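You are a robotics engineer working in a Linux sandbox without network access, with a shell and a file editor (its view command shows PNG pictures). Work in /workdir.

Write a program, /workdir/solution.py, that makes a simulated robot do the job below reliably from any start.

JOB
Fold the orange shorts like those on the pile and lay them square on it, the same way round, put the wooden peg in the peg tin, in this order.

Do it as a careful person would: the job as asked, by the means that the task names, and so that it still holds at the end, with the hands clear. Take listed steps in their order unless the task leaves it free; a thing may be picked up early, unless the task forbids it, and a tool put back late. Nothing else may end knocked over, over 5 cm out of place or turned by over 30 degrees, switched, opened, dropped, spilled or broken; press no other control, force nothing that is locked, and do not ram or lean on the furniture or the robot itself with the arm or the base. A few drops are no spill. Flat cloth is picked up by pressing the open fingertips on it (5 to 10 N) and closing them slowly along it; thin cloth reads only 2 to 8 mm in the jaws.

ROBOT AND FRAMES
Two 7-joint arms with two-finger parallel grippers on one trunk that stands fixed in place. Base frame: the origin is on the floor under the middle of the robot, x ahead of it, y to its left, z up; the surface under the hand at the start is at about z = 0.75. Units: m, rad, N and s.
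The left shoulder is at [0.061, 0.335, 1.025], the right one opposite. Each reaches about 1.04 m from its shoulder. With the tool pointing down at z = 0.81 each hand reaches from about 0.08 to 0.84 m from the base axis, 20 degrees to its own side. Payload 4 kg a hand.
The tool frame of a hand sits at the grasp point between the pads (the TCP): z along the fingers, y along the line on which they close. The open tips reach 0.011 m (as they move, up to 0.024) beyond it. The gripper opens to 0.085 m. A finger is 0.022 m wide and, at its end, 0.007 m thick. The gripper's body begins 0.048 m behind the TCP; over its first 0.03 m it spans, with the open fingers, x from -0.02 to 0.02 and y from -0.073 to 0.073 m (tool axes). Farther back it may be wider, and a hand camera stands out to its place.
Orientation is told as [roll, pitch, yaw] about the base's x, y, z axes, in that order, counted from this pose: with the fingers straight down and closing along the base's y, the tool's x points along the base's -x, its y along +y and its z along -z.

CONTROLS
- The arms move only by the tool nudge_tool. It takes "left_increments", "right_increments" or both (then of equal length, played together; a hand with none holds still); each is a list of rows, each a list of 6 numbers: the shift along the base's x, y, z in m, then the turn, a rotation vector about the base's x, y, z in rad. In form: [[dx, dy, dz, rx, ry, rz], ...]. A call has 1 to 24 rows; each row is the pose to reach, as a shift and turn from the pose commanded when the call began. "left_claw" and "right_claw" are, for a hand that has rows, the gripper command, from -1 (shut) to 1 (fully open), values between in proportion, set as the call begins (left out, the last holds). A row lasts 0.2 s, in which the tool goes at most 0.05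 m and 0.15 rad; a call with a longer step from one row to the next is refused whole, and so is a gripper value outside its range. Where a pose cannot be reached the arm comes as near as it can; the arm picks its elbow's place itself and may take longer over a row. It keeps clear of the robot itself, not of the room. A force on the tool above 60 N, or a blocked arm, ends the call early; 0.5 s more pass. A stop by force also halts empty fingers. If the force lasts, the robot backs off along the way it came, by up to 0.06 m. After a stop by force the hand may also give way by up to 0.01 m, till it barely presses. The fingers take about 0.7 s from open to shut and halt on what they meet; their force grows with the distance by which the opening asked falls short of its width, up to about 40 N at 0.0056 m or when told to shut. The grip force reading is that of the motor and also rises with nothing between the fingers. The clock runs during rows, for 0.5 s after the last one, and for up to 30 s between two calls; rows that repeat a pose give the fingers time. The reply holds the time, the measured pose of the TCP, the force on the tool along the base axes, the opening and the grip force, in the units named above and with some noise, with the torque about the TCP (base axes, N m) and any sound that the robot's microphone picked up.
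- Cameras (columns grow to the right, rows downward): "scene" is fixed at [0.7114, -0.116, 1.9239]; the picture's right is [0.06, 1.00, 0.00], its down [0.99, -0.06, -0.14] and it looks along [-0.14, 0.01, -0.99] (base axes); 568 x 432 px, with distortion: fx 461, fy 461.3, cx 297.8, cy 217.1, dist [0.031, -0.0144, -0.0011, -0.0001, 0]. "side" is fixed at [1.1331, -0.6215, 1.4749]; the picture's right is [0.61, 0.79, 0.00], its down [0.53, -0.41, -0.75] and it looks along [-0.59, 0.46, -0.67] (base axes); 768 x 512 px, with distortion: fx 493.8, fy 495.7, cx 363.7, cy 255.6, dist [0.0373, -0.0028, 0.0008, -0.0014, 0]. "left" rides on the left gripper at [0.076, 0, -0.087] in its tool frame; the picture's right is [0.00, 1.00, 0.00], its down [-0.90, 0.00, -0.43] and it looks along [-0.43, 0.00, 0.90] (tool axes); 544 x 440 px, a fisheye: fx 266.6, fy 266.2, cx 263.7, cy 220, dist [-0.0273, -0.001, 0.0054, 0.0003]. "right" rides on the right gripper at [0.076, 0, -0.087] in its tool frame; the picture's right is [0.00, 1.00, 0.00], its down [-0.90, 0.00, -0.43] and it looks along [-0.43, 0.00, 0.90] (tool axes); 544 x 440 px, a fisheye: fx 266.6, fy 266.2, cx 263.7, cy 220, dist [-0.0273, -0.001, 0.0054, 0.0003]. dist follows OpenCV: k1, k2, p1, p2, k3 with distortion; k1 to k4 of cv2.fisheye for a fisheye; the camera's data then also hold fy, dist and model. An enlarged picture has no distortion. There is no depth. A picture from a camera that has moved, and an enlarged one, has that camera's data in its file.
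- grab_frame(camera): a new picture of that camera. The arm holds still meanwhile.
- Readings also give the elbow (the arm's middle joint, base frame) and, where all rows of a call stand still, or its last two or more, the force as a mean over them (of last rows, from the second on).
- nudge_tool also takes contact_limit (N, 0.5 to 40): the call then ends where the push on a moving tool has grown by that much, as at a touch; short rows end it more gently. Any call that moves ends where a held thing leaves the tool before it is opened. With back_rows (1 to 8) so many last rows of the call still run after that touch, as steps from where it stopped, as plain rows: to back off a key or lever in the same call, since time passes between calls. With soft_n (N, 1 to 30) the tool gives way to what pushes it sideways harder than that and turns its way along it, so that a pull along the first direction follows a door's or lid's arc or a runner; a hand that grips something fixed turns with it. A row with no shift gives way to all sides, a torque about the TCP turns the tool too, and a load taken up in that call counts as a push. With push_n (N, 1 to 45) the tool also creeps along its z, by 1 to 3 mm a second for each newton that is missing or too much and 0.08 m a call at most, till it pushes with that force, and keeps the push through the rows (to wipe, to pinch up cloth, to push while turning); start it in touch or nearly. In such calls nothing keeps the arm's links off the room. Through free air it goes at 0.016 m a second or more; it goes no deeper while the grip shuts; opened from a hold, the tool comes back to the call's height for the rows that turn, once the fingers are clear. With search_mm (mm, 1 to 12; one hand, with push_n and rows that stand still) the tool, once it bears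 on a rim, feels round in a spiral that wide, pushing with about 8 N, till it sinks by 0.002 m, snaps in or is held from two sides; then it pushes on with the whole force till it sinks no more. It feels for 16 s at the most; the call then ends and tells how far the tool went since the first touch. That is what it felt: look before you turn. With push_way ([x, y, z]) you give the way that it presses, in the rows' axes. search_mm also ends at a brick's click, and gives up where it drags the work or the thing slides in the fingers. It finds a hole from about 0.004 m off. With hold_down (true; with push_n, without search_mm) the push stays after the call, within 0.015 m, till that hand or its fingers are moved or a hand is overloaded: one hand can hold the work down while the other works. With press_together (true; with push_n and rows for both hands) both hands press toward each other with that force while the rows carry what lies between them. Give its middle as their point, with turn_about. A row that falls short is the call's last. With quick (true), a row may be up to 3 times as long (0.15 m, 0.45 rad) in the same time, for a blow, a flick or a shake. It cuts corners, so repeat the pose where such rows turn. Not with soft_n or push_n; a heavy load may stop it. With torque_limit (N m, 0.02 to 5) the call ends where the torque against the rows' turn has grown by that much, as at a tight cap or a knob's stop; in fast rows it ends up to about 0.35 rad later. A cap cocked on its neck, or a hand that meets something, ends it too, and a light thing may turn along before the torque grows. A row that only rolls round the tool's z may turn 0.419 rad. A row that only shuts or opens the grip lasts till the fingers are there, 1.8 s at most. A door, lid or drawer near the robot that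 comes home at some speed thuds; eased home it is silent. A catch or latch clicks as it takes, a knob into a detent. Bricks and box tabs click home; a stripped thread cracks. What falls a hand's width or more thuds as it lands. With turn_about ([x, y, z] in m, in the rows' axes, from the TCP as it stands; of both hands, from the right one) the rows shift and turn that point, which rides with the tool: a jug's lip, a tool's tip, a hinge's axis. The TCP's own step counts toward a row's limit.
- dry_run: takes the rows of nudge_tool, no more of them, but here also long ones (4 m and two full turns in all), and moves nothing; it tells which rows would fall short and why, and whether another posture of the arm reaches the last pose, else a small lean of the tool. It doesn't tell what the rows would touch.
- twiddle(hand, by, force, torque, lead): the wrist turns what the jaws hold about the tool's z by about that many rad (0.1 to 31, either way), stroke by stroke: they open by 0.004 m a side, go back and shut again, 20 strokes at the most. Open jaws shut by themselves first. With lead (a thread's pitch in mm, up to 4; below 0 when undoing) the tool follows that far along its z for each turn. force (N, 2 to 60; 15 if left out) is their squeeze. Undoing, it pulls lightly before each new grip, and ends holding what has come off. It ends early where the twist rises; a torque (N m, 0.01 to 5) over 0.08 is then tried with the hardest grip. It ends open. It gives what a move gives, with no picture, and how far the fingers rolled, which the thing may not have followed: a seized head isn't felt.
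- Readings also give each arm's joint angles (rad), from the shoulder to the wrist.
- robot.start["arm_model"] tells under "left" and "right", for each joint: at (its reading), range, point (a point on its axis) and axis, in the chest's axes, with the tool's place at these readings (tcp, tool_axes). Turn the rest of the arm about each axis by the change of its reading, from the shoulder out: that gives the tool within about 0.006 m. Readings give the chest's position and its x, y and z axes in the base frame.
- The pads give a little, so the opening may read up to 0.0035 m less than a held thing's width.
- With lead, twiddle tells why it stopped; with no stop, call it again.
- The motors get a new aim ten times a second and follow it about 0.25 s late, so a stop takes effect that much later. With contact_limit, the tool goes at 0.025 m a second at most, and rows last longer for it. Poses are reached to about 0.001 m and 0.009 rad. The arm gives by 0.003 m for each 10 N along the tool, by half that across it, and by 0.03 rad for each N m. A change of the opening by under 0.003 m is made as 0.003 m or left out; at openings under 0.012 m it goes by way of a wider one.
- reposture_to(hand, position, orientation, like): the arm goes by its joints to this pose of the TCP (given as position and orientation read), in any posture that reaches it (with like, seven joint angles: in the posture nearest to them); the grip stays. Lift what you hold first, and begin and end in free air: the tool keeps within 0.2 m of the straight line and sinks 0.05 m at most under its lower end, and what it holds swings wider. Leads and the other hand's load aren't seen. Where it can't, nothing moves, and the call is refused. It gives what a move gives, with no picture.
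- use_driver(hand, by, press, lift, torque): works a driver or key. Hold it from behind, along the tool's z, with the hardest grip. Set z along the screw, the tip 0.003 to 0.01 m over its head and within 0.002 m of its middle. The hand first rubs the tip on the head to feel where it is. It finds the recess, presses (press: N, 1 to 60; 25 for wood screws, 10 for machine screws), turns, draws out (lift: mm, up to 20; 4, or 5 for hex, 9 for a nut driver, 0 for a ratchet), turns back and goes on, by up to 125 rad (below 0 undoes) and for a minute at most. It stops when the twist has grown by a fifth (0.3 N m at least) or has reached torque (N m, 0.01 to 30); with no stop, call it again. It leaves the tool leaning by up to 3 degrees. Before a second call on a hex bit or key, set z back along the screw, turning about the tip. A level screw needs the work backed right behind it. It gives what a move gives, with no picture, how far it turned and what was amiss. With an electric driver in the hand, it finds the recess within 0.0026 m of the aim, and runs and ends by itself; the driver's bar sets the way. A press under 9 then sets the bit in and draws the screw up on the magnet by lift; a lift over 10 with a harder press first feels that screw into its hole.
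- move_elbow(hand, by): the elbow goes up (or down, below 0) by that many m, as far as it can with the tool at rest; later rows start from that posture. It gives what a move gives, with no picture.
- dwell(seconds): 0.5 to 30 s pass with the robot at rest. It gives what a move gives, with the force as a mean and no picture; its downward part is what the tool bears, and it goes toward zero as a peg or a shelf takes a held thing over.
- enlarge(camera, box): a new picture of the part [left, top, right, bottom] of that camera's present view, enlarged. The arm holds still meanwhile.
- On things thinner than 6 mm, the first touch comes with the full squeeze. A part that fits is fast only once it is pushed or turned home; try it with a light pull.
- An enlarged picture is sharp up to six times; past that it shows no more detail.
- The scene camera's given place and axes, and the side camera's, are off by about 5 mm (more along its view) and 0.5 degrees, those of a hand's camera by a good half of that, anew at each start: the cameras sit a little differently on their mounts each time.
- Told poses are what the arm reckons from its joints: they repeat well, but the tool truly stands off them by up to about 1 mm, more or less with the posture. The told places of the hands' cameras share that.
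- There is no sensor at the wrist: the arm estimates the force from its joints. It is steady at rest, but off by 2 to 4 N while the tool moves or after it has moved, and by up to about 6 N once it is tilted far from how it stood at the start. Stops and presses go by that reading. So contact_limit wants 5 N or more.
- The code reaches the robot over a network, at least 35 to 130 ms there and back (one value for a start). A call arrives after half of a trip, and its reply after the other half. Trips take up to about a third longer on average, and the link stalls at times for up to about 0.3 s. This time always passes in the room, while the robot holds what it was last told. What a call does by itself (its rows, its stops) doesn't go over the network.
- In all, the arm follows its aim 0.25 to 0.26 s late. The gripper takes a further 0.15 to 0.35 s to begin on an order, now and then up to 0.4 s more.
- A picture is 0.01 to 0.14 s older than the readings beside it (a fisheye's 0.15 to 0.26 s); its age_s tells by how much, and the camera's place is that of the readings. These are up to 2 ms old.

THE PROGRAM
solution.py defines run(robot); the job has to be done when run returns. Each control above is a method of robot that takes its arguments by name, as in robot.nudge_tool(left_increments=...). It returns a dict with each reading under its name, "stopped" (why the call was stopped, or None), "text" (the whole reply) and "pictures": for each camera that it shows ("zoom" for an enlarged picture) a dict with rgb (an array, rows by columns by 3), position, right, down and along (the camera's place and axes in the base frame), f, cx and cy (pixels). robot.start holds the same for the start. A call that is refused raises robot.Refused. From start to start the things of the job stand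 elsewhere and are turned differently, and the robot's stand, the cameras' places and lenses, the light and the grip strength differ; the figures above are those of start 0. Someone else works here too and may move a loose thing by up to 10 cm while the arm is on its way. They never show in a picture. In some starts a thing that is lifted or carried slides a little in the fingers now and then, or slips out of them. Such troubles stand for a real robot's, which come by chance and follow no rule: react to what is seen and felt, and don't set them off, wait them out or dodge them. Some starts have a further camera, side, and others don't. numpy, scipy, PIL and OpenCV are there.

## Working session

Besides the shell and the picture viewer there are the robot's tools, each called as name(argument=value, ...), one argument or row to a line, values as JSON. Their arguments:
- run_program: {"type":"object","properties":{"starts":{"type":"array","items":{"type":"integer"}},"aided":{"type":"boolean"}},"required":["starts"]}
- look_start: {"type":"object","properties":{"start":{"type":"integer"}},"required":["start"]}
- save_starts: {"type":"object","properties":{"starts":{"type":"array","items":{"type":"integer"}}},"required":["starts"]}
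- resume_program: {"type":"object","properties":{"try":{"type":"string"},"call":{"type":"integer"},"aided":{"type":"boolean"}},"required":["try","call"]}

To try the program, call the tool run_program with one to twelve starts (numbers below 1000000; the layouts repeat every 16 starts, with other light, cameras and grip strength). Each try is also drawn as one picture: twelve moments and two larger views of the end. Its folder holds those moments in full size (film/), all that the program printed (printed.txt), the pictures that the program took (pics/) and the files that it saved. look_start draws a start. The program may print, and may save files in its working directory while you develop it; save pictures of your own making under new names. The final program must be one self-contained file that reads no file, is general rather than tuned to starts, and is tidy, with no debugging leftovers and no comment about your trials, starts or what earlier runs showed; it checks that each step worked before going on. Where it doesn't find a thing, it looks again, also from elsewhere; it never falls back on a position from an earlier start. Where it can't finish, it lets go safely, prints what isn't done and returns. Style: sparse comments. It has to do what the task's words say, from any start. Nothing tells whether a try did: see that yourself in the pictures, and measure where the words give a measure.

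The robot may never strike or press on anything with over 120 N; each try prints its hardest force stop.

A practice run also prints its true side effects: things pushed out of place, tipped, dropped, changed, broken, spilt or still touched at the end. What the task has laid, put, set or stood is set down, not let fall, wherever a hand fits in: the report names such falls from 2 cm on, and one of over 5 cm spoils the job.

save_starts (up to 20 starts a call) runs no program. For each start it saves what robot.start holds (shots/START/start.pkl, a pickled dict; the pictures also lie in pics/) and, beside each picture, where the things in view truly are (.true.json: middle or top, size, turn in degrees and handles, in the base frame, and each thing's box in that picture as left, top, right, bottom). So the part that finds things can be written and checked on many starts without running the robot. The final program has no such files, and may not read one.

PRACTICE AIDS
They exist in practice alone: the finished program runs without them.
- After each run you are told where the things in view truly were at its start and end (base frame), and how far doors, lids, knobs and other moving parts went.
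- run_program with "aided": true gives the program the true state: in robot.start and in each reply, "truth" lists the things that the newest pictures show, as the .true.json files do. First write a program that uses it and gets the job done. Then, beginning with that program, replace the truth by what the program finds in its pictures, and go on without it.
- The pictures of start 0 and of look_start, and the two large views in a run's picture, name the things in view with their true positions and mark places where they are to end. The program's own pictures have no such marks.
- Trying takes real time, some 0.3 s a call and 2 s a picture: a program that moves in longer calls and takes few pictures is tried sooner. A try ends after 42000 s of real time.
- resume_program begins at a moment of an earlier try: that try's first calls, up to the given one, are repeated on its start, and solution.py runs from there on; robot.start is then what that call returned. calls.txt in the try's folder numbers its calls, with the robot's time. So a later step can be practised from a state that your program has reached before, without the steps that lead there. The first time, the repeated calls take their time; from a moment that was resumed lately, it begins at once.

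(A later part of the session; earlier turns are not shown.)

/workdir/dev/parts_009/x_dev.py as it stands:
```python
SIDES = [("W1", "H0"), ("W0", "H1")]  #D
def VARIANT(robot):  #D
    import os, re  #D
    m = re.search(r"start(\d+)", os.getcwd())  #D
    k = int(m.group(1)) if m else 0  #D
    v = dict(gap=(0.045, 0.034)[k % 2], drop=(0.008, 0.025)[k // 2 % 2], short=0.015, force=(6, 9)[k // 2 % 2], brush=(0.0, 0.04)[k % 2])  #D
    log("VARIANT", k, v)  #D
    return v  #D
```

```bash
cd /workdir; cat dev/parts/d_job.py dev/parts/x_dev.py
```

```text
class Job:
    def __init__(self, robot):
        self.rig = Rig(robot)
        self.pile = self.tin = self.peg = self.site = None
        self.shots = 0  #D
        self.variant = VARIANT(robot)  #D

    # Looking

    def to_survey(self):
        self.rig.go({h: pose((0.41, 0.2 * SIDE[h]), 1.27, PI, (0.35, 0)) for h in HANDS}, gaps=dict.fromkeys(HANDS, 0.085))

    def park(self, h):
        return pose((0.38, 0.5 * SIDE[h]), 1.15)

    def over(self, h, p, height):
        """The pose from which the hand's camera has p, height below it, in the clear part of its view."""
        return pose(np.asarray(p)[:2] - [0.046, 0], TABLE + height - 0.1, PI, (0.2, 0))

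    def look_at_cloth(self):
        self.to_survey()
        rough = Cloth([self.rig.zoom(h).flat() for h in HANDS])
        pictures = [self.rig.zoom(h, rough.rim[::5], 0.04) for h in HANDS]
        cloth = Cloth([p.flat(z=TABLE + 0.003) for p in pictures], grow(rough.mask, 16))
        self.shots += 1  #D
        t = self.rig.truth  #D
        log("LOOK %d area %.3f" % (self.shots, cloth.area), t and ([np.round(c, 3).tolist() for c in t["own_corners"]], t["neck"], t["lies_open"], t["top_z"]))  #D
        pickle.dump(dict(mask=np.packbits(cloth.mask), truth=t, pics=[vars(p) for p in pictures], site=self.site, pile=self.pile), open("look%02d.pkl" % self.shots, "wb"))  #D
        return cloth

    def find_pile(self, near=None):
        if near is None:
            green = solid(agreed([self.rig.zoom("right").flat(z=PILE_TOP)], is_green) & (GRID[..., 0] > 0.24))
            if green.sum() * RES ** 2 < 0.02:
                raise Trouble("the pile is not in view")
            near = GRID[green].mean(0)
        self.rig.go({"right": self.over("right", near, 0.42)})
        green = solid(agreed([self.rig.zoom("right", near, 0.24, PILE_TOP).flat(z=PILE_TOP)], is_green))
        found, misfit = fit_shape(green, FOLDED)
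        log("PILE", found.round(3), round(misfit, 2))  #D
        if misfit > 0.4:
            raise Trouble("the pile's outline is unclear")
        self.pile = found
        self.pile_dist = distance(paint(place(found, FOLDED))) - 0.008

    def find_tin(self, near=None):
        picture = self.rig.zoom("left", near, 0.16)
        xy = patch(near, 0.16, 0.001) if near is not None else GRID
        rgb, valid = picture.flat(xy, TABLE + 0.028)
        for blob in blobs(grow(is_blue(rgb) & valid & (xy[..., 0] > 0.22), 1)):
            middle, length, width, angle = box_of(xy[blob])
            if 0.075 < length < 0.135 and 0.05 < width < 0.105:
                log("TIN", middle.round(3), round(length, 3), round(width, 3), round(np.degrees(angle)))  #D
                return np.r_[middle, angle]
        return None

    def find_peg(self, spots, half):
        found = []
        for spot in spots:
            found += peg_shapes(self.rig.zoom("left", spot, half), np.asarray(spot), half)
        if not found:
            return None
        score, middle, angle = max(found, key=lambda f: f[0])
        log("PEG", middle.round(3), round(np.degrees(angle)), [round(f[0]) for f in found])  #D
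        return np.r_[middle, angle]

    def survey(self):
        for h in HANDS:
            self.rig.repose(h, self.park(h))
        self.rig.go({h: self.over(h, (0.47, 0.35 * SIDE[h]), 0.55) for h in HANDS}, gaps=dict.fromkeys(HANDS, 0.085))
        self.tin = self.find_tin()
        self.peg = self.find_peg([(0.52, 0.25), (0.52, 0.45)], 0.2)
        self.find_pile()
        self.choose_sites()

    def crowding(self, poses, shape, weights):
        """How badly the shape, at each of the poses, crowds the pile, the tin and the peg."""
        area = paint(shape + [0.5, 0])
        inner = GRID[::10, ::10][area[::10, ::10]] - [0.5, 0]
        pts = placed(poses, np.vstack([along(shape, 0.03, closed=True), inner]))
        cost = weights[0] * lacking(sample(self.pile_dist, pts).min(1), 0.025)
        for thing, size, margin, weight in ((self.tin, (0.05, 0.038), 0.04, weights[1]), (self.peg, (0.036, 0.009), 0.025, weights[2])):
            if thing is not None:
                dist = distance(paint(place(thing, np.array([[1, 1], [1, -1], [-1, -1], [-1, 1]]) * size)))
                cost += weight * lacking(sample(dist, pts).min(1), margin)
        return cost + 8 * lacking(pts[..., 0].min(1), 0.31) + 8 * lacking(0.94, pts[..., 0].max(1))

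    def choose_sites(self):
        """Where to spread the shorts, waistband near, and where to lay them halved, waistband to the left."""
        def grid(xs, ys, angles):
            return np.array([(x, y, a) for x in np.arange(*xs, 0.015) for y in np.arange(*ys, 0.015) for a in np.radians(np.arange(*angles, 5))])

        def reach(poses, p, h):
            return np.linalg.norm(placed(poses, np.array([p]))[:, 0] - SHOULDER[h][:2], axis=1)

        poses = grid((0.31, 0.48), (-0.15, 0.2), (-20, 11))
        far = reach(poses, (0.43, 0), "right")
        cost = self.crowding(poses, WHOLE, (0.5, 6, 0.1)) + 0.1 * lacking(0.74, far) + 5 * lacking(0.85, far) + 0.01 * poses[:, 2] ** 2
        self.site = poses[np.argmin(cost)]
        log("SITE", self.site.round(3), "cost %.5f" % cost.min())  #D
        poses = grid((0.42, 0.86), (0.05, 0.55), (-140, -84))
        cost = self.crowding(poses, HALF, (2, 6, 1)) + 0.002 * (poses[:, 2] + 2.1) ** 2
        cost += 0.3 * lacking(0.7, reach(poses, (CROSS_FOLD, 0.25), "right")) + 2 * lacking(0.8, reach(poses, (CROSS_FOLD, 0.25), "right"))
        cost += 2 * lacking(0.95, reach(poses, (0.02, 0.4), "left")) + 2 * lacking(0.96, placed(poses, np.array([[0.4, 0.42]]))[:, 0, 0])
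        self.half_site = poses[np.argmin(cost)]
        log("SITE2", self.half_site.round(3), "cost %.5f" % cost.min())  #D

    # Taking and leaving cloth

    def floor(self, p):
        """The height that the fingertips must stay above to open at p."""
        by_tin = self.tin is not None and norm(p[:2] - self.tin[:2]) < 0.085
        return PILE_TOP - 0.008 if by_tin or sample(self.pile_dist, p[None, :2])[0] < 0.035 else TABLE

    def grip_on(self, h, tip, cloth, closing=None, end=None, gap=0.045):
        """The best (cost, pose) to pinch at a tip, the fingers closing about along closing; end is (place, turn) ahead."""
        want = heading(tip.inward) if closing is None else heading(closing) - PI / 2
        middle = natural_yaw(h, tip.p)
        options = []
        for yaw in middle + wrap(want + np.radians(np.arange(0, 360, 15)) - middle):
            cost = (0.2 if closing is None else 0.6) * abs(wrap(2 * (yaw - want))) / 2 + 0.08 * abs(yaw - middle)
            if end is not None:
                cost += 0.8 * max(abs(yaw + end[1] - natural_yaw(h, end[0])) - 2.0, 0)
            if abs(yaw - middle) < 2.2:
                options.append((cost, yaw))
        spots = patch(tip.p, 0.07, 0.002).reshape(-1, 2)
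        spots = spots[np.argsort(np.linalg.norm(spots - tip.p, axis=1))]
        best = None
        for cost, yaw in sorted(options):
            if best and cost >= best[0]:
                break
            fingers = np.outer([1, -1], way(yaw + PI / 2)) * (gap / 2 + 0.003)
            on_cloth = sample(cloth.dist, spots[:, None] + fingers).max(1) < -0.007
            beside = sample(self.pile_dist, spots[:, None] + 1.4 * fingers)
            level = (beside.max(1) < -0.015) | (beside.min(1) > 0.012)
            if not (on_cloth & level).any():
                continue
            k = np.argmax(on_cloth & level)
            q = least_lean(h, spots[k], PILE_TOP if beside[k].max() < 0 else TABLE, yaw, gap)
            if q is not None:
                cost += norm(q[4:]) + 10 * max(norm(spots[k] - tip.p) - 0.04, 0)
                best = (cost, q) if best is None or cost < best[0] else best
        return best

    def pair(self, left, right, cloth, closings=(None, None), gap=0.045):
        turn = -wrap(heading(left.p - right.p) - PI / 2)
        grips = {h: self.grip_on(h, t, cloth, c, ((0.6, 0.2 * SIDE[h]), turn), gap) for h, t, c in zip(HANDS, (left, right), closings)}
        if None in grips.values() or abs(turn) > 1.9:
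            return None
        grips = {h: g[1] for h, g in grips.items()}
        log("PAIR gap %.3f" % arm_gap(grips), left.p.round(2), right.p.round(2), *[g.round(3) for g in grips.values()])  #D
        return grips if arm_gap(grips) > 0.15 else None

    def pinch(self, grips, gaps, clear=0.04, force=6):
        """Presses the open fingertips on the cloth and shuts them; gives the thickness in each hand."""
        rig = self.rig
        ways = {h: [pose(rig.place(h) + 0.6 * (q[:3] - rig.place(h)), max(rig.place(h)[2] - 0.2, 0.98), q[3], q[4:]),
                    raised(q, clear + 0.06), raised(q, clear)] for h, q in grips.items()}
        for h in HANDS:
            if h not in grips:
                ways[h] = [self.park(h)] * 3
        rig.go(ways, gaps=gaps)
        rig.go({h: raised(q, -0.001) for h, q in grips.items()}, contact_limit=force)
        if len(grips) == 2:
            now = {h: rig.pose(h) for h in HANDS}
            for h in HANDS:
                toward = unit(grips[OTHER[h]][:2] - grips[h][:2])
                share = abs(way(grips[h][3] + PI / 2) @ toward)
                now[h] = shifted(now[h], toward * gaps[h] / 2 * share * (share > 0.5))
            rig.go(now, speed=0.012, push_n=force)
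        rig.stay(dict.fromkeys(grips, 0.0), rows=2, push_n=force)
        held = {h: rig.width(h) for h in grips}
        if min(held.values()) < 0.001:
            raise Trouble("the fingers shut on nothing")
        return held

    def check_held(self, hands):
        if any(self.rig.width(h) < 0.001 for h in hands):
            raise Trouble("the cloth slipped out")

    def release(self, hands, brush=(0, 0), gap=0.04):
        rig = self.rig
        rig.stay(dict.fromkeys(hands, gap))
        ways = {}
        for h in hands:
            q = shifted(rig.pose(h), np.asarray(brush))
            back = np.r_[frame(q)[:, 2], 0, 0, 0]
            ways[h] = [q, q - 0.03 * back, raised(q, 0.06) - 0.05 * back]
        rig.go(ways, speed=0.03)

    def let_go(self):
        """Lays whatever the hands still hold on the free part of the table and opens them."""
        rig = self.rig
        for _ in range(3):
            holding = [h for h in HANDS if 0.001 < rig.width(h) < 0.03]
            try:
                if len(holding) == 1 and rig.place(holding[0])[2] > 0.9:
                    h = holding[0]
                    rig.go({h: rig.pose(h), OTHER[h]: self.park(OTHER[h])})
                    self.lay_strip(h)
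                    return [rig.place(h)[:2]]
                if holding and rig.place(holding[0])[2] > 0.9:
                    rig.go({h: pose((0.78, self.site[1] + 0.12 * SIDE[h]), 0.85, rig.pose(h)[3]) for h in HANDS})
                self.release(HANDS)
                break
            except Trouble:
                continue
        return []

    def take_two(self, grips, gaps, **options):
        held = self.pinch(grips, gaps, **options)
        angle = PI / 2 + wrap(heading(grips["left"][:2] - grips["right"][:2]) - PI / 2)
        self.twist = {h: grips[h][3] - angle for h in HANDS}
        return held

    def bar(self):
        """The line between the hands: middle, direction, length."""
        left, right = self.rig.place("left"), self.rig.place("right")
        return np.r_[(left + right) / 2, PI / 2 + wrap(heading(left - right) - PI / 2), norm(left - right)]

    def carry(self, bars, splay=0.0, **options):
        """Takes the line between the hands through the bars, the tools turning with it; a sixth figure leans them back."""
        now = np.r_[self.bar(), 0]
        ways = {h: [] for h in HANDS}
        for goal in bars:
            goal = np.r_[goal, 0][:6]
            steps = 1 + int(abs(goal[3] - now[3]) / 0.4)
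            for b in np.linspace(now, goal, steps + 1)[1:]:
                for h in HANDS:
                    p = b[:2] + SIDE[h] * b[4] / 2 * way(b[3])
                    middle = natural_yaw(h, p)
                    yaw = np.clip(b[3] + self.twist[h], middle - 2.45, middle + 2.45)
                    ways[h].append(pose(p, b[2], yaw, b[5] * way(b[3] - PI / 2) - SIDE[h] * splay * way(b[3])))
            now = goal
        self.rig.go(ways, **options)
        self.check_held(HANDS)

    def stretch(self, most):
        """Draws the hands apart until the cloth is taut; gives their distance."""
        rig = self.rig
        line = rig.place("left") - rig.place("right")
        step = unit(line[:2]) * max(most - norm(line), 0.002) / 2
        taut = rig.go({h: shifted(rig.pose(h), SIDE[h] * step) for h in HANDS}, speed=0.02, contact_limit=6)
        self.check_held(HANDS)
        log("SPAN %.3f from %.3f" % (self.bar()[4], norm(line)), taut)  #D
        return self.bar()[4] - 0.012 * taut

    def lay(self, end, angle, span, hang, drag, inward=True, floor=TABLE, lean=0.0, height=0.04, splay=0.0):
        """Lets the hanging cloth touch down and draws it out, so that the held edge arrives at end."""
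        back = way(angle - PI / 2) * (1 if inward else -1)
        bar = lambda d, z, lean=0.0: np.r_[end + d * back, floor + z, angle, span, lean]
        first = hang + drag + 0.05
        self.carry([bar(first - 0.12, hang + 0.06)], splay)
        self.carry([bar(first, hang + 0.04), bar(first - 0.06, hang - 0.02), bar(hang - 0.07, hang - 0.055)], splay)
        self.carry([bar(0.05, height + 0.04, lean), bar(0, height, lean)], splay)

    # Spreading

    def lay_strip(self, h):
        """Hangs the shorts from one hand and lays them out in a strip across the far part of the table."""
        rig = self.rig
        pile = place(self.pile, FOLDED)
        x = float(np.clip(pile[:, 0].max() + 0.14, 0.78, 0.85))
        y = max(0.48 * SIDE[h], pile[:, 1].min() + 0.03)
        top, q = np.array([0.68, y - 0.62 * SIDE[h]]), rig.pose(h)
        rig.go({h: [pose(q[:2] + 0.3 * (top - q[:2]), max(q[2], 1.15), q[3]), pose(top, 1.5, natural_yaw(h, top))]}, rest=2)
        self.check_held([h])
        yaw = natural_yaw(h, (x, y))
        rig.go({h: [pose((x - 0.02, y - 0.4 * SIDE[h]), 1.2, yaw), pose((x, y), 0.8, yaw)]})
        self.release([h])

    def hold_up(self, grips, cloth, most, gap=0.045):
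        """Hangs the shorts from two points; gives the span at which they are taut."""
        self.take_two(grips, dict.fromkeys(HANDS, gap))
        now = self.bar()
        span = min(now[4], most - 0.06)
        first = now[:2] + 0.7 * (cloth.middle - now[:2])
        self.carry([[min(first[0], 0.72), 0.8 * first[1], 1.1, (now[3] + PI / 2) / 2, span], [0.68, self.site[1], 1.33, PI / 2, span]])
        return self.stretch(most)

    def lay_by_ends(self, grips, cloth):
        """Hangs the shorts from two far corners and lays them out toward the far edge."""
        taut = self.hold_up(grips, cloth, 0.71)
        span = taut - np.interp(taut, (0.5, 0.62), (0.01, self.variant["relax"]))
        drag = np.clip(0.42 - self.site[0], -0.02, 0.08)
        self.lay(np.array([0.9, self.site[1]]), PI / 2, span, 0.47, drag, inward=False)
        self.release(HANDS)

    def lay_by_waist(self, grips, cloth):
        span = self.hold_up(grips, cloth, 0.4, self.variant["gap"])
        end = place(self.site, [0.04, 0])
        drag = np.clip(0.44 - end[0] + self.variant["more"], 0, 0.1)
        floor = max(self.floor(p) for p in place(self.site, [[0.04, 0.17], [0.04, -0.17]]))
        self.lay(end, self.site[2] + PI / 2, span, 0.47, drag, lean=0.3, height=floor - TABLE + self.variant["height"])
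        self.release(HANDS)

    def waist_grips(self, cloth, lie):
        u, v = way(lie[2]), way(lie[2] + PI / 2)
        corners = [cloth.corner(place(lie, WAIST * [1, s]), unit(s * v - u)) for s in (1, -1)]
        closings = [[u, u], [v - u, v + u], [v, v]][self.variant["closing"]]
        options = [self.pair(*corners[::k], cloth, closings[::k], self.variant["gap"]) for k in (1, -1)]
        return max(filter(None, options), key=arm_gap, default=None)

    def spread_step(self, cloth, left_at):
        """One move toward the open shorts; left_at is where the hands last let go, and is given anew."""
        rig = self.rig
        lie, misfit = cloth.waist()
        log("WAIST", lie, round(misfit, 2))  #D
        W = np.array(rig.truth["own_corners"])[2:, :2]  #D
        if misfit > 0.45 and cloth.area > 0.12 and norm(W[0] - W[1]) > 0.22 and all(min(norm(t.p - w) for t in cloth.tips) < 0.04 for w in W):  #D
            a = heading(W[0] - W[1]) + PI / 2  #D
            lie, misfit = np.r_[W.mean(0), a + PI * (way(a) @ (cloth.middle - W[0]) < 0)], 0  #D
            log("WAIST BY TRUTH")  #D
        grips = misfit < 0.45 and self.waist_grips(cloth, lie)
        if grips:
            log("ACT waist")  #D
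            self.lay_by_waist(grips, cloth)
            return "waist"
        if left_at:
            line = along(left_at * 2, 0.03)
            depth = lambda t: np.linalg.norm(line - t.p, axis=1).min()
            order = sorted(cloth.tips, key=depth, reverse=True)
            for fresh in [t for t in order[:3] if depth(t) > max(0.2, depth(order[0]) - 0.08)]:
                other = max(cloth.tips, key=lambda t: norm(t.p - fresh.p))
                if norm(other.p - fresh.p) > (0.58 if len(left_at) == 1 else 0.42):
                    grips = self.pair(*sorted((fresh, other), key=lambda t: -t.p[1]), cloth)
                    if grips:
                        log("ACT ends")  #D
                        self.lay_by_ends(grips, cloth)
                        return [rig.place(h)[:2] for h in HANDS]
            rank = lambda t: -2 * depth(t)
        else:
            rank = lambda t: t.cover
        options = []
        for t in sorted(cloth.tips, key=rank)[:4]:
            for h in HANDS:
                grip = self.grip_on(h, t, cloth)
                if grip:
                    options.append((rank(t) + 0.1 * grip[0], h, grip[1]))
        if not options:
            raise Trouble("no corner is in reach")
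        _, h, q = min(options, key=lambda o: o[0])
        log("ACT strip", h, q.round(2))  #D
        self.pinch({h: q}, {h: 0.045}, clear=0.05)
        self.lay_strip(h)
        return [rig.place(h)[:2]]

    # Folding

    def inseams(self, cloth, lie, gap):
        """The place nearest to the hems where the open fingers span both inseams."""
        uv = np.array([(u, v) for u in np.arange(0.3, 0.47, 0.005) for v in np.arange(-0.09, 0.09, 0.003)])
        pts = place(lie, uv)
        across = way(lie[2] + PI / 2) * (gap / 2 + 0.003)
        bite = -np.maximum(sample(cloth.dist, pts + across), sample(cloth.dist, pts - across))
        notch = sample(cloth.dist, pts + 0.02 * way(lie[2]))
        score = np.minimum(uv[:, 0], 0.435) + 0.5 * np.minimum(bite, 0.035) + np.clip(notch, -0.03, 0) - 0.3 * np.abs(uv[:, 1])
        k = np.argmax(np.where(bite > 0.018, score, -1))
        log("INSEAM", uv[k].round(3), "bite %.3f notch %.3f" % (bite[k], notch[k]))  #D
        return pts[k] if bite[k] > 0.018 else None

    def halve(self, cloth, lie):
        """Lifts the open shorts along their middle, so that the halves hang together, and lays them down so."""
        gaps = {"left": 0.04, "right": 0.08}
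        spots = {"left": place(lie, [0.02, 0]), "right": self.inseams(cloth, lie, gaps["right"])}
        if spots["right"] is None:
            raise Trouble("the legs lie too far apart")
        while sample(cloth.dist, spots["left"] + np.outer([0.023, -0.023], way(lie[2] + PI / 2))).max() > -0.012:
            spots["left"] = spots["left"] + 0.003 * way(lie[2])
        grips = {h: least_lean(h, p, TABLE, lie[2] + PI, gaps[h], 0.85) for h, p in spots.items()}
        if any(q is None for q in grips.values()):
            raise Trouble("the middle of the shorts is out of reach")
        log("ACT halve", "gap %.3f" % arm_gap(grips))  #D
        held = self.take_two(grips, gaps, clear=0.02)
        log("HELD", held)  #D
        now, site = self.bar(), self.half_site
        u, v = local(lie, spots["right"])[0], 0.04
        span = norm(spots["left"] - spots["right"]) + self.variant["taut"]
        ends = place(site, [[local(lie, spots["left"])[0], v], [u, v + 0.25 * max(u - 0.275, 0)]])
        self.carry([np.r_[now[:2], 0.95, now[3], span], np.r_[now[:2], 1.1, now[3], span], np.r_[0.66, now[1], 1.12, 2.2, span]])
        self.snap()  #D
        self.lay(ends.mean(0), heading(ends[0] - ends[1]), span, 0.27, 0.08, lean=self.variant["lean"], height=0.04)
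        self.release(HANDS, -self.variant["brush"] * way(site[2] + PI / 2))

    def ridge_grips(self, lie, gap):
        """Poses to pinch the halved shorts at both ends of the cross fold, as far apart as the arms allow."""
        turn = wrap(self.pile[2] + PI - lie[2])
        options = {}
        for h, v in RIDGE.items():
            p, end = place(lie, [CROSS_FOLD, v]), place(self.pile, [0, -v])
            yaw = min((lie[2] + PI / 2 + k * PI for k in range(-2, 4)),
                      key=lambda a: max(abs(a - natural_yaw(h, p)), abs(a + turn - natural_yaw(h, end))))
            poses = [touching(p, TABLE + 0.004, yaw, lean, gap) for lean in np.arange(-0.6, 0.61, 0.1)]
            options[h] = [q for q in poses if min(room_at(h, q), room_at(h, raised(q, 0.03))) > 0.09]
        pairs = [dict(left=a, right=b) for a in options["left"] for b in options["right"]]
        if not pairs:
            raise Trouble("the cross fold is out of reach")
        return max(pairs, key=lambda g: min(arm_gap(g), 0.21) - 0.04 * sum(norm(q[4:]) ** 2 for q in g.values()))

    def lay_on_pile(self, lie):
        """Lifts the halved shorts by the line of the cross fold and lays them on the pile, waistband on top."""
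        gap = 0.05
        grips = self.ridge_grips(lie, gap)
        log("ACT ridge", "gap %.3f" % arm_gap(grips), *[g.round(2) for g in grips.values()])  #D
        held = self.take_two(grips, dict.fromkeys(HANDS, gap), clear=0.02, force=self.variant["force"])
        log("HELD", held)  #D
        now = self.bar()
        span = RIDGE["right"] - RIDGE["left"] + 0.003
        angle = self.pile[2] + PI / 2
        self.carry([np.r_[now[:2], 0.92, now[3], span], np.r_[now[:2], 1.1, (now[3] + angle) / 2, span]], 0.2, speed=0.035)
        self.snap()  #D
        end = place(self.pile, [0.03, -(RIDGE["left"] + RIDGE["right"]) / 2])
        self.lay(end, angle, span, 0.25, 0.07, floor=PILE_TOP, lean=self.variant["lean"], height=0.048, splay=0.2)
        self.release(HANDS, -self.variant["brush"] * way(self.pile[2]))

    def look_at_pile(self):
        middle = place(self.pile, FOLDED).mean(0)
        self.rig.go({"right": self.over("right", middle, 0.42), "left": self.park("left")}, gaps=dict.fromkeys(HANDS, 0.085))
        picture = self.rig.zoom("right", middle, 0.26, PILE_TOP)
        mask = solid(agreed([picture.flat(z=PILE_TOP + 0.01)], is_orange))
        found, misfit = fit_shape(mask, FOLDED, self.pile[2] + np.array([-0.2, 0, 0.2]))
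        self.shots += 1  #D
        log("LOOK %d pile" % self.shots, (found - self.pile).round(3), round(misfit, 2), self.rig.truth)  #D
        pickle.dump(dict(mask=np.packbits(mask), truth=self.rig.truth, pics=[vars(picture)], pile=self.pile), open("look%02d.pkl" % self.shots, "wb"))  #D
        return found, misfit

    def snap(self):  #D
        self.rig.robot.grab_frame(camera="side" if "side" in self.rig.robot.start["pictures"] else "scene")  #D

    def fold_shorts(self):
        last = []
        for _ in range(11):
            try:
                cloth = self.look_at_cloth()
                if last == "half":
                    lie, misfit = fit_shape(cloth.mask, HALF, self.half_site[2] + np.array([-0.2, 0, 0.2]))
                    log("HALF", lie.round(3), round(misfit, 2), "off", (lie - self.half_site).round(3))  #D
                    if misfit < 0.65:
                        self.lay_on_pile(lie)
                        return self.look_at_pile()
                elif last == "waist":
                    lie, misfit = cloth.waist()
                    log("OPEN", lie, round(misfit, 2), "off", lie is not None and (lie - self.site).round(3))  #D
                    if misfit < 0.6 and abs(wrap(lie[2] - self.site[2])) < 0.5 and self.inseams(cloth, lie, 0.08) is not None:
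                        self.halve(cloth, lie)
                        last = "half"
                        continue
                if isinstance(last, str):
                    last = [self.rig.place(h)[:2] for h in HANDS] if last == "half" else list(place(self.site, [WAIST, WAIST * [1, -1]]))
                    cloth.waist = lambda: (None, 1.0)  #D
                    self.rig.truth = dict(own_corners=np.zeros((4, 3)))  #D
                last = self.spread_step(cloth, last)
            except Trouble as trouble:
                log("TROUBLE", trouble)  #D
                last = self.let_go()
        raise Trouble("the shorts would not lie flat")

    # The peg

    def put_peg(self):
        rig = self.rig
        rig.go({"left": self.over("left", (self.peg[:2] + self.tin[:2]) / 2, 0.4), "right": self.park("right")})
        tin = self.find_tin(self.tin[:2])
        peg = self.find_peg([self.peg[:2]], 0.17)
        middle = natural_yaw("left", peg)
        yaw = middle + wrap(2 * (peg[2] - middle)) / 2
        grip = touching(peg[:2], TABLE, yaw, 0, 0.04)
        rig.go({"left": [raised(grip, 0.1), raised(grip, 0.015)]}, gaps={"left": 0.04})
        rig.go({"left": raised(grip, 0.003)}, contact_limit=6)
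        rig.stay({"left": 0.0})
        log("PEG HELD", rig.width("left"))  #D
        middle = natural_yaw("left", tin)
        drop = pose(tin, grip[2] + 0.006, middle + wrap(2 * (tin[2] - middle)) / 2)
        rig.go({"left": [raised(grip, 0.08), raised(drop, 0.075), raised(drop, 0.015)]}, speed=0.03)
        rig.go({"left": raised(drop, -0.002)}, contact_limit=6)
        rig.stay({"left": 0.028})
        rig.go({"left": [raised(drop, 0.08), self.over("left", tin, 0.3)]})
        rig.zoom("left", tin[:2], 0.09)


def run(robot):
    job = Job(robot)
    job.survey()
    if job.peg is None or job.tin is None: log("MISSING", job.peg, job.tin)  #D
    try:
        job.fold_shorts()
    except Trouble as trouble:
        print("not done:", trouble)
        job.let_go()
    job.put_peg()
def VARIANT(robot):  #D
    import os, re  #D
    m = re.search(r"start(\d+)", os.getcwd())  #D
    k = int(m.group(1)) if m else 0  #D
    v = dict(closing=k % 3, gap=(0.045, 0.034)[k // 3 % 2], relax=(0.09, 0.06)[k // 2 % 2], more=0.0, height=(0.04, 0.055)[k % 2],  #D
             taut=(0.008, 0.0)[k // 4 % 2], lean=(0.5, 0.0)[k % 2], brush=(0.0, 0.04)[k // 2 % 2], force=(6, 9)[k // 3 % 2])  #D
    log("VARIANT", k, v)  #D
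    return v  #D
```

```bash
cd /workdir; cat dev/fake2.py dev/build.py dev/looks.py
```

```text
import sys,os,pickle,json,glob,time,numpy as np,cv2
from scipy.spatial.transform import Rotation as Rot
sys.path.insert(0,'/workdir')
import solution as S
PILES={1:(0.312,-0.248,0.341),4:(0.40,-0.15,0.0),6:(0.36,-0.399,0.333),7:(0.496,-0.131,-0.158),8:(0.387,-0.239,0.051),9:(0.346,-0.292,0.228)}
def layout(s):
    th={}
    for f in glob.glob(f'/workdir/shots/{s}/pics/*.true.json'):
        for t in json.load(open(f))['things']:
            if t['name']!='folded shorts' or t['centre'][2]>0.77: th[t['name']]=t
    if s in PILES: pile=np.array(PILES[s])
    else:
        t=th['folded shorts']; a=np.radians(t['yaw']+90); pile=np.r_[np.array(t['centre'][:2])-S.place(np.array([0,0,a]),[0.139,-0.1585]),a]
    return pile,np.r_[(th['peg tin'].get('top') or th['peg tin']['centre'])[:2],np.radians(th['peg tin']['yaw'])],np.r_[th['wooden peg']['centre'][:2],np.radians(th['wooden peg']['yaw'])],th['orange walking shorts']
BOX=np.array([[1,1],[1,-1],[-1,-1],[-1,1]])
class Fake:
    class Refused(Exception): pass
    def __init__(s,i):
        s.start=pickle.load(open(f'/workdir/shots/{i}/start.pkl','rb')); s.st=dict(s.start); s.st['text']=''
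        s.pile,s.tin,s.peg,t=layout(i); s.set(np.array(t['centre'][:2])+0.12*np.array([S.way(a)*(1+0.25*(k%2)) for k,a in enumerate(np.arange(8)*np.pi/4)]),[[0,0]]*4); s.tight=[]; s.span=0.6; s.what=''
    def set(s,poly,corners,z=0.752): s.cloth=poly; s.z=z; s.truth=dict(own_corners=[list(c)+[0.75] for c in corners],neck=0,lies_open=0,top_z=0)
    def nudge_tool(s,**k):
        s.st=dict(s.st); s.st['stopped']=None; P={}
        for h in S.HANDS:
            p0=np.array(s.st[h+'_position']); r0=Rot.from_euler('xyz',s.st[h+'_orientation'])
            rows=np.array(k.get(h+'_increments',[[0]*6]),float); assert len(rows)<=24
            if h+'_increments' in k:
                n=len(rows); assert np.linalg.norm(np.diff(np.r_[[np.zeros(3)],rows[:,:3]],axis=0),axis=1).max()<=0.05
                if 'contact_limit' in k and len(k)==3 and abs(rows[-1,2])<1e-3:
                    d=np.linalg.norm(np.array(s.st0['left'])-s.st0['right']); rows=rows*np.clip((s.span-d)/2/np.linalg.norm(rows[-1,:3]),0,1); s.st['stopped']='force'
            P[h]=[]
            for r in rows:
                s.st[h+'_position']=list(p0+r[:3]); s.st[h+'_orientation']=list((Rot.from_rotvec(r[3:])*r0).as_euler('xyz'))
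                g=S.Rig(s); g.last=s.st; P[h].append(g.pose(h))
            rooms=[S.posture(h,q)[0] for q in P[h]]
            if min(rooms)<0.02: s.tight.append((s.what,h,round(min(rooms),2),P[h][np.argmin(rooms)].round(2).tolist()))
            if h+'_claw' in k: s.st[h+'_gripper_width']=max(0.004,(k[h+'_claw']+1)*0.0425)
        gaps=[S.arm_gap({h:P[h][min(i,len(P[h])-1)] for h in S.HANDS}) for i in range(0,n,2)]
        if min(gaps)<0.15: s.tight.append((s.what,'gap',round(min(gaps),3)))
        s.st0={h:s.st[h+'_position'] for h in S.HANDS}
        s.st['clock']+=0.5+0.2*n
        return s.st
    def reposture_to(s,hand,position,orientation,like):
        s.st=dict(s.st); s.st[hand+'_position']=position; s.st[hand+'_orientation']=orientation; return s.st
    def grab_frame(s,camera): return {}
    def dwell(s,seconds): return s.st
    def enlarge(s,camera,box):
        R=Rot.from_euler('xyz',s.st[camera+'_orientation']).as_matrix()@S.DOWN
        p=np.array(s.st[camera+'_position'])+R@[0.076,0,-0.087]; ax=np.array([[0,1,0],[-0.9028,0,-0.43],[-0.43,0,0.9028]])@R.T
        c=(np.array([[box[i],box[j]] for i in (0,2) for j in (1,3)])-[263.7,220])/266.5; t=np.linalg.norm(c,axis=1,keepdims=True); c=np.clip(c/t*np.tan(np.minimum(t*(1+.027*t*t),1.4)),-2.14,2.14)
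        lo,hi=c.min(0),c.max(0); f=544/(hi-lo).max(); cc=272-f*(lo+hi)/2
        im=np.full((544,544,3),(215,175,120),np.uint8)
        for poly,z,col in [(S.place(s.pile,S.FOLDED),0.782,(110,125,80)),(S.place(s.tin,BOX*(0.05,0.038)),0.778,(60,95,150)),(S.place(s.peg,BOX*(0.036,0.008)),0.757,(250,225,160)),(s.cloth,s.z,(205,120,75))]:
            v=(np.c_[poly,np.full(len(poly),z)]-p)@ax.T; cv2.fillPoly(im,[np.round((v[:,:2]/np.maximum(v[:,2:],0.02)*f+cc)*16).astype(np.int32)],col,cv2.LINE_AA,4)
        im=np.clip(im+np.random.normal(0,1.5,im.shape),0,255).astype(np.uint8)
        return {'pictures':{'zoom':dict(rgb=im,position=p,right=ax[0],down=ax[1],along=ax[2],f=f,cx=cc[0],cy=cc[1])},'truth':[s.truth]}
def hook(name,after=None):
    f=getattr(S.Job,name)
    if hasattr(f,'orig'): f=f.orig
    def g(self,*a,**k):
        self.rig.robot.what=name; out=f(self,*a,**k)
        if after: after(self,self.rig.robot,*a)
        return out
    g.orig=f; setattr(S.Job,name,g)
def a_strip(j,r,h):
    e=j.rig.place(h)[:2]; r.n=getattr(r,'n',0)+1; o=e-[0,(0.64 if r.n>1 else 0.45)*S.SIDE[h]]; m=(e+o)/2
    r.set(np.array([e,m+[0.12,0],o,m-[0.12,0]]),[o,m,e,m]); r.span=0.62
def a_out(j,r,g,c):
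    L,R=j.rig.place('left')[:2]+[0.04,0],j.rig.place('right')[:2]+[0.04,0]; r.m=getattr(r,'m',0)+1
    if r.m==1:
        T=R+[-0.43,0.14]; P=np.array([L,R,R+[-0.25,0],T,T+[0.08,0.25],T+[0.26,0.2],L+[-0.2,-0.15]])
        if r.mirror: P[:,1]=L[1]+R[1]-P[:,1]
        r.set(P,[L,T,R,(L+R)/2]); r.span=0.66
    else:
        M=(L+R)/2; r.set(np.array([L,M+[-0.17,0],R,M+[-0.46,-0.187],M+[-0.46,0.187]]),[L,R,M+[-0.46,-0.187],M+[-0.46,0.187]]); r.span=0.33
def flat(r,lie):
    P=S.WHOLE.copy(); P[5,1]=0.025; P[7,1]=-0.025
    c=S.place(lie,P); r.set(c,[c[4],c[8],c[-1],c[0]])
if __name__=='__main__':
    hook('lay_strip',a_strip); hook('lay_by_ends',a_out); hook('lay_by_waist',lambda j,r,g,c:flat(r,j.site))
    hook('halve',lambda j,r,c,lie:r.set(S.place(j.half_site,S.HALF),[[0,0]]*4)); hook('lay_on_pile',lambda j,r,lie:r.set(S.place(j.pile,S.FOLDED),[[0,0]]*4,0.792)); hook('put_peg'); hook('survey')
    ims=[]
    for i in map(int,sys.argv[1:]):
        d=f'/tmp/fk/start{i}'; os.makedirs(d,exist_ok=True); os.chdir(d); open('log.txt','w')
        r=Fake(i); r.mirror=i%2; t=time.time(); keep=[]; J=S.Job; S.Job=lambda robot:keep.append(J(robot)) or keep[0]; S.run(r); S.Job=J; j=keep[0]
        L=open('log.txt').read().split('\n')
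        print(i,'clock %.0f cpu %.0f'%(r.st['clock'],time.time()-t),' | '.join(l[:44] if l.startswith(('SITE','TROUBLE','ACT h','ACT r')) else l.split()[1] for l in L if l.startswith(('SITE','TROUBLE','ACT'))))
        for x in r.tight: print('    ',x)
        im=np.full((240,320,3),235,np.uint8); px=lambda P:np.int32((np.array(P)[:,::-1]-[-0.7,0.1])*240)
        for P,c in ((S.place(r.pile,S.FOLDED),(60,140,60)),(S.place(j.site,S.WHOLE),(70,130,230)),(S.place(r.tin,BOX*(0.05,0.038)),(200,80,30)),(S.place(r.peg,BOX*(0.036,0.009)),(0,0,0))): cv2.fillPoly(im,[px(P)],c)
        cv2.polylines(im,[px(S.place(j.half_site,S.HALF))],True,(0,0,160),2); cv2.putText(im,str(i),(3,14),0,0.5,(0,0,0)); ims.append(im)
    ims+=[ims[0]*0]*(-len(ims)%4); cv2.imwrite('/tmp/sites%s.png'%sys.argv[1],np.vstack([np.hstack(ims[i:i+4]) for i in range(0,len(ims),4)]))
import sys,re,glob
src=''.join(open(f).read() for f in sorted(glob.glob('/workdir/dev/parts/*.py')))
if 'final' in sys.argv:
    src=''.join(l for l in src.splitlines(True) if not l.rstrip().endswith('#D'))
    src=re.sub(r'\n{4,}','\n\n\n',src).rstrip()+'\n'
open('/workdir/solution.py','w').write(src)
print(len(src.splitlines()),'lines')
import sys,glob,pickle,re; sys.path.insert(0,'/workdir')
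import numpy as np,cv2
import solution as S
def load(f):
    d=pickle.load(open(f,'rb')); d['mask']=np.unpackbits(d['mask'])[:372*720].reshape(372,720)>0
    P=[]
    for v in d['pics']:
        p=S.Picture.__new__(S.Picture); p.__dict__.update(v); P.append(p)
    d['pics']=P; return d
def acts(run):
    out={};k=0
    for l in open(f'/workdir/runs/{run}/log.txt'):
        if l.startswith('LOOK'): k=int(l.split()[1]); out[k]=[]
        elif k and l.startswith(('STRIP','END','SIDE','PULL','TROUBLE','SPAN','HALF ','RIDGE','ACT')):
            w=l.split(); out[k].append(w[1] if w[0]=='SPAN' else 'T:'+w[2][:5]+w[3][:4] if w[0]=='TROUBLE' and len(w)>3 else ' '.join(w[1:3]) if w[0]=='ACT' else w[0][:4]+(w[1][:2] if w[0] in('PULL','STRIP') else ''))
    return out
def tile(f,size=300,half=0.42,text=''):
    d=load(f); m=d['mask']; pts=S.GRID[m]; c=(pts.min(0)+pts.max(0))/2; res=2*half/size
    xy=c+np.stack(np.meshgrid((np.arange(size)-size/2)*res,(np.arange(size)-size/2)*res,indexing='ij'),-1)
    p=d['pics'][0 if c[1]>0 or len(d['pics'])<2 else 1]; im=np.ascontiguousarray(p.flat(xy,0.753)[0][...,::-1])
    px=lambda q:(int((q[1]-c[1])/res+size/2),int((q[0]-c[0])/res+size/2))
    t=d['truth']
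    if t:
        for n,q in zip('HhwW',t['own_corners']): cv2.circle(im,px(q),2,(255,255,255),-1); cv2.putText(im,n,px(q),0,0.4,(0,0,0),1)
        text='%.2f '%t['lies_open']+text
    cv2.putText(im,text,(2,12),0,0.42,(0,0,0),3); cv2.putText(im,text,(2,12),0,0.42,(255,255,0),1)
    return im
if __name__=='__main__':
    size,cols,lo,hi=map(int,sys.argv[1:5]); rows=[]
    for run in sys.argv[5:]:
        A=acts(run); ims=[tile(f,size,text='%s.%d '%(run.split('start')[1],k+1)+' '.join(A.get(k+1,[]))) for k,f in enumerate(sorted(glob.glob(f'/workdir/runs/{run}/look*.pkl'))) if lo<=k+1<=hi]
        ims+=[np.zeros((size,size,3),np.uint8)]*(-len(ims)%cols)
        rows+=[np.hstack(ims[i:i+cols]) for i in range(0,len(ims),cols)]
    cv2.imwrite('/tmp/s.png',np.vstack(rows))
```

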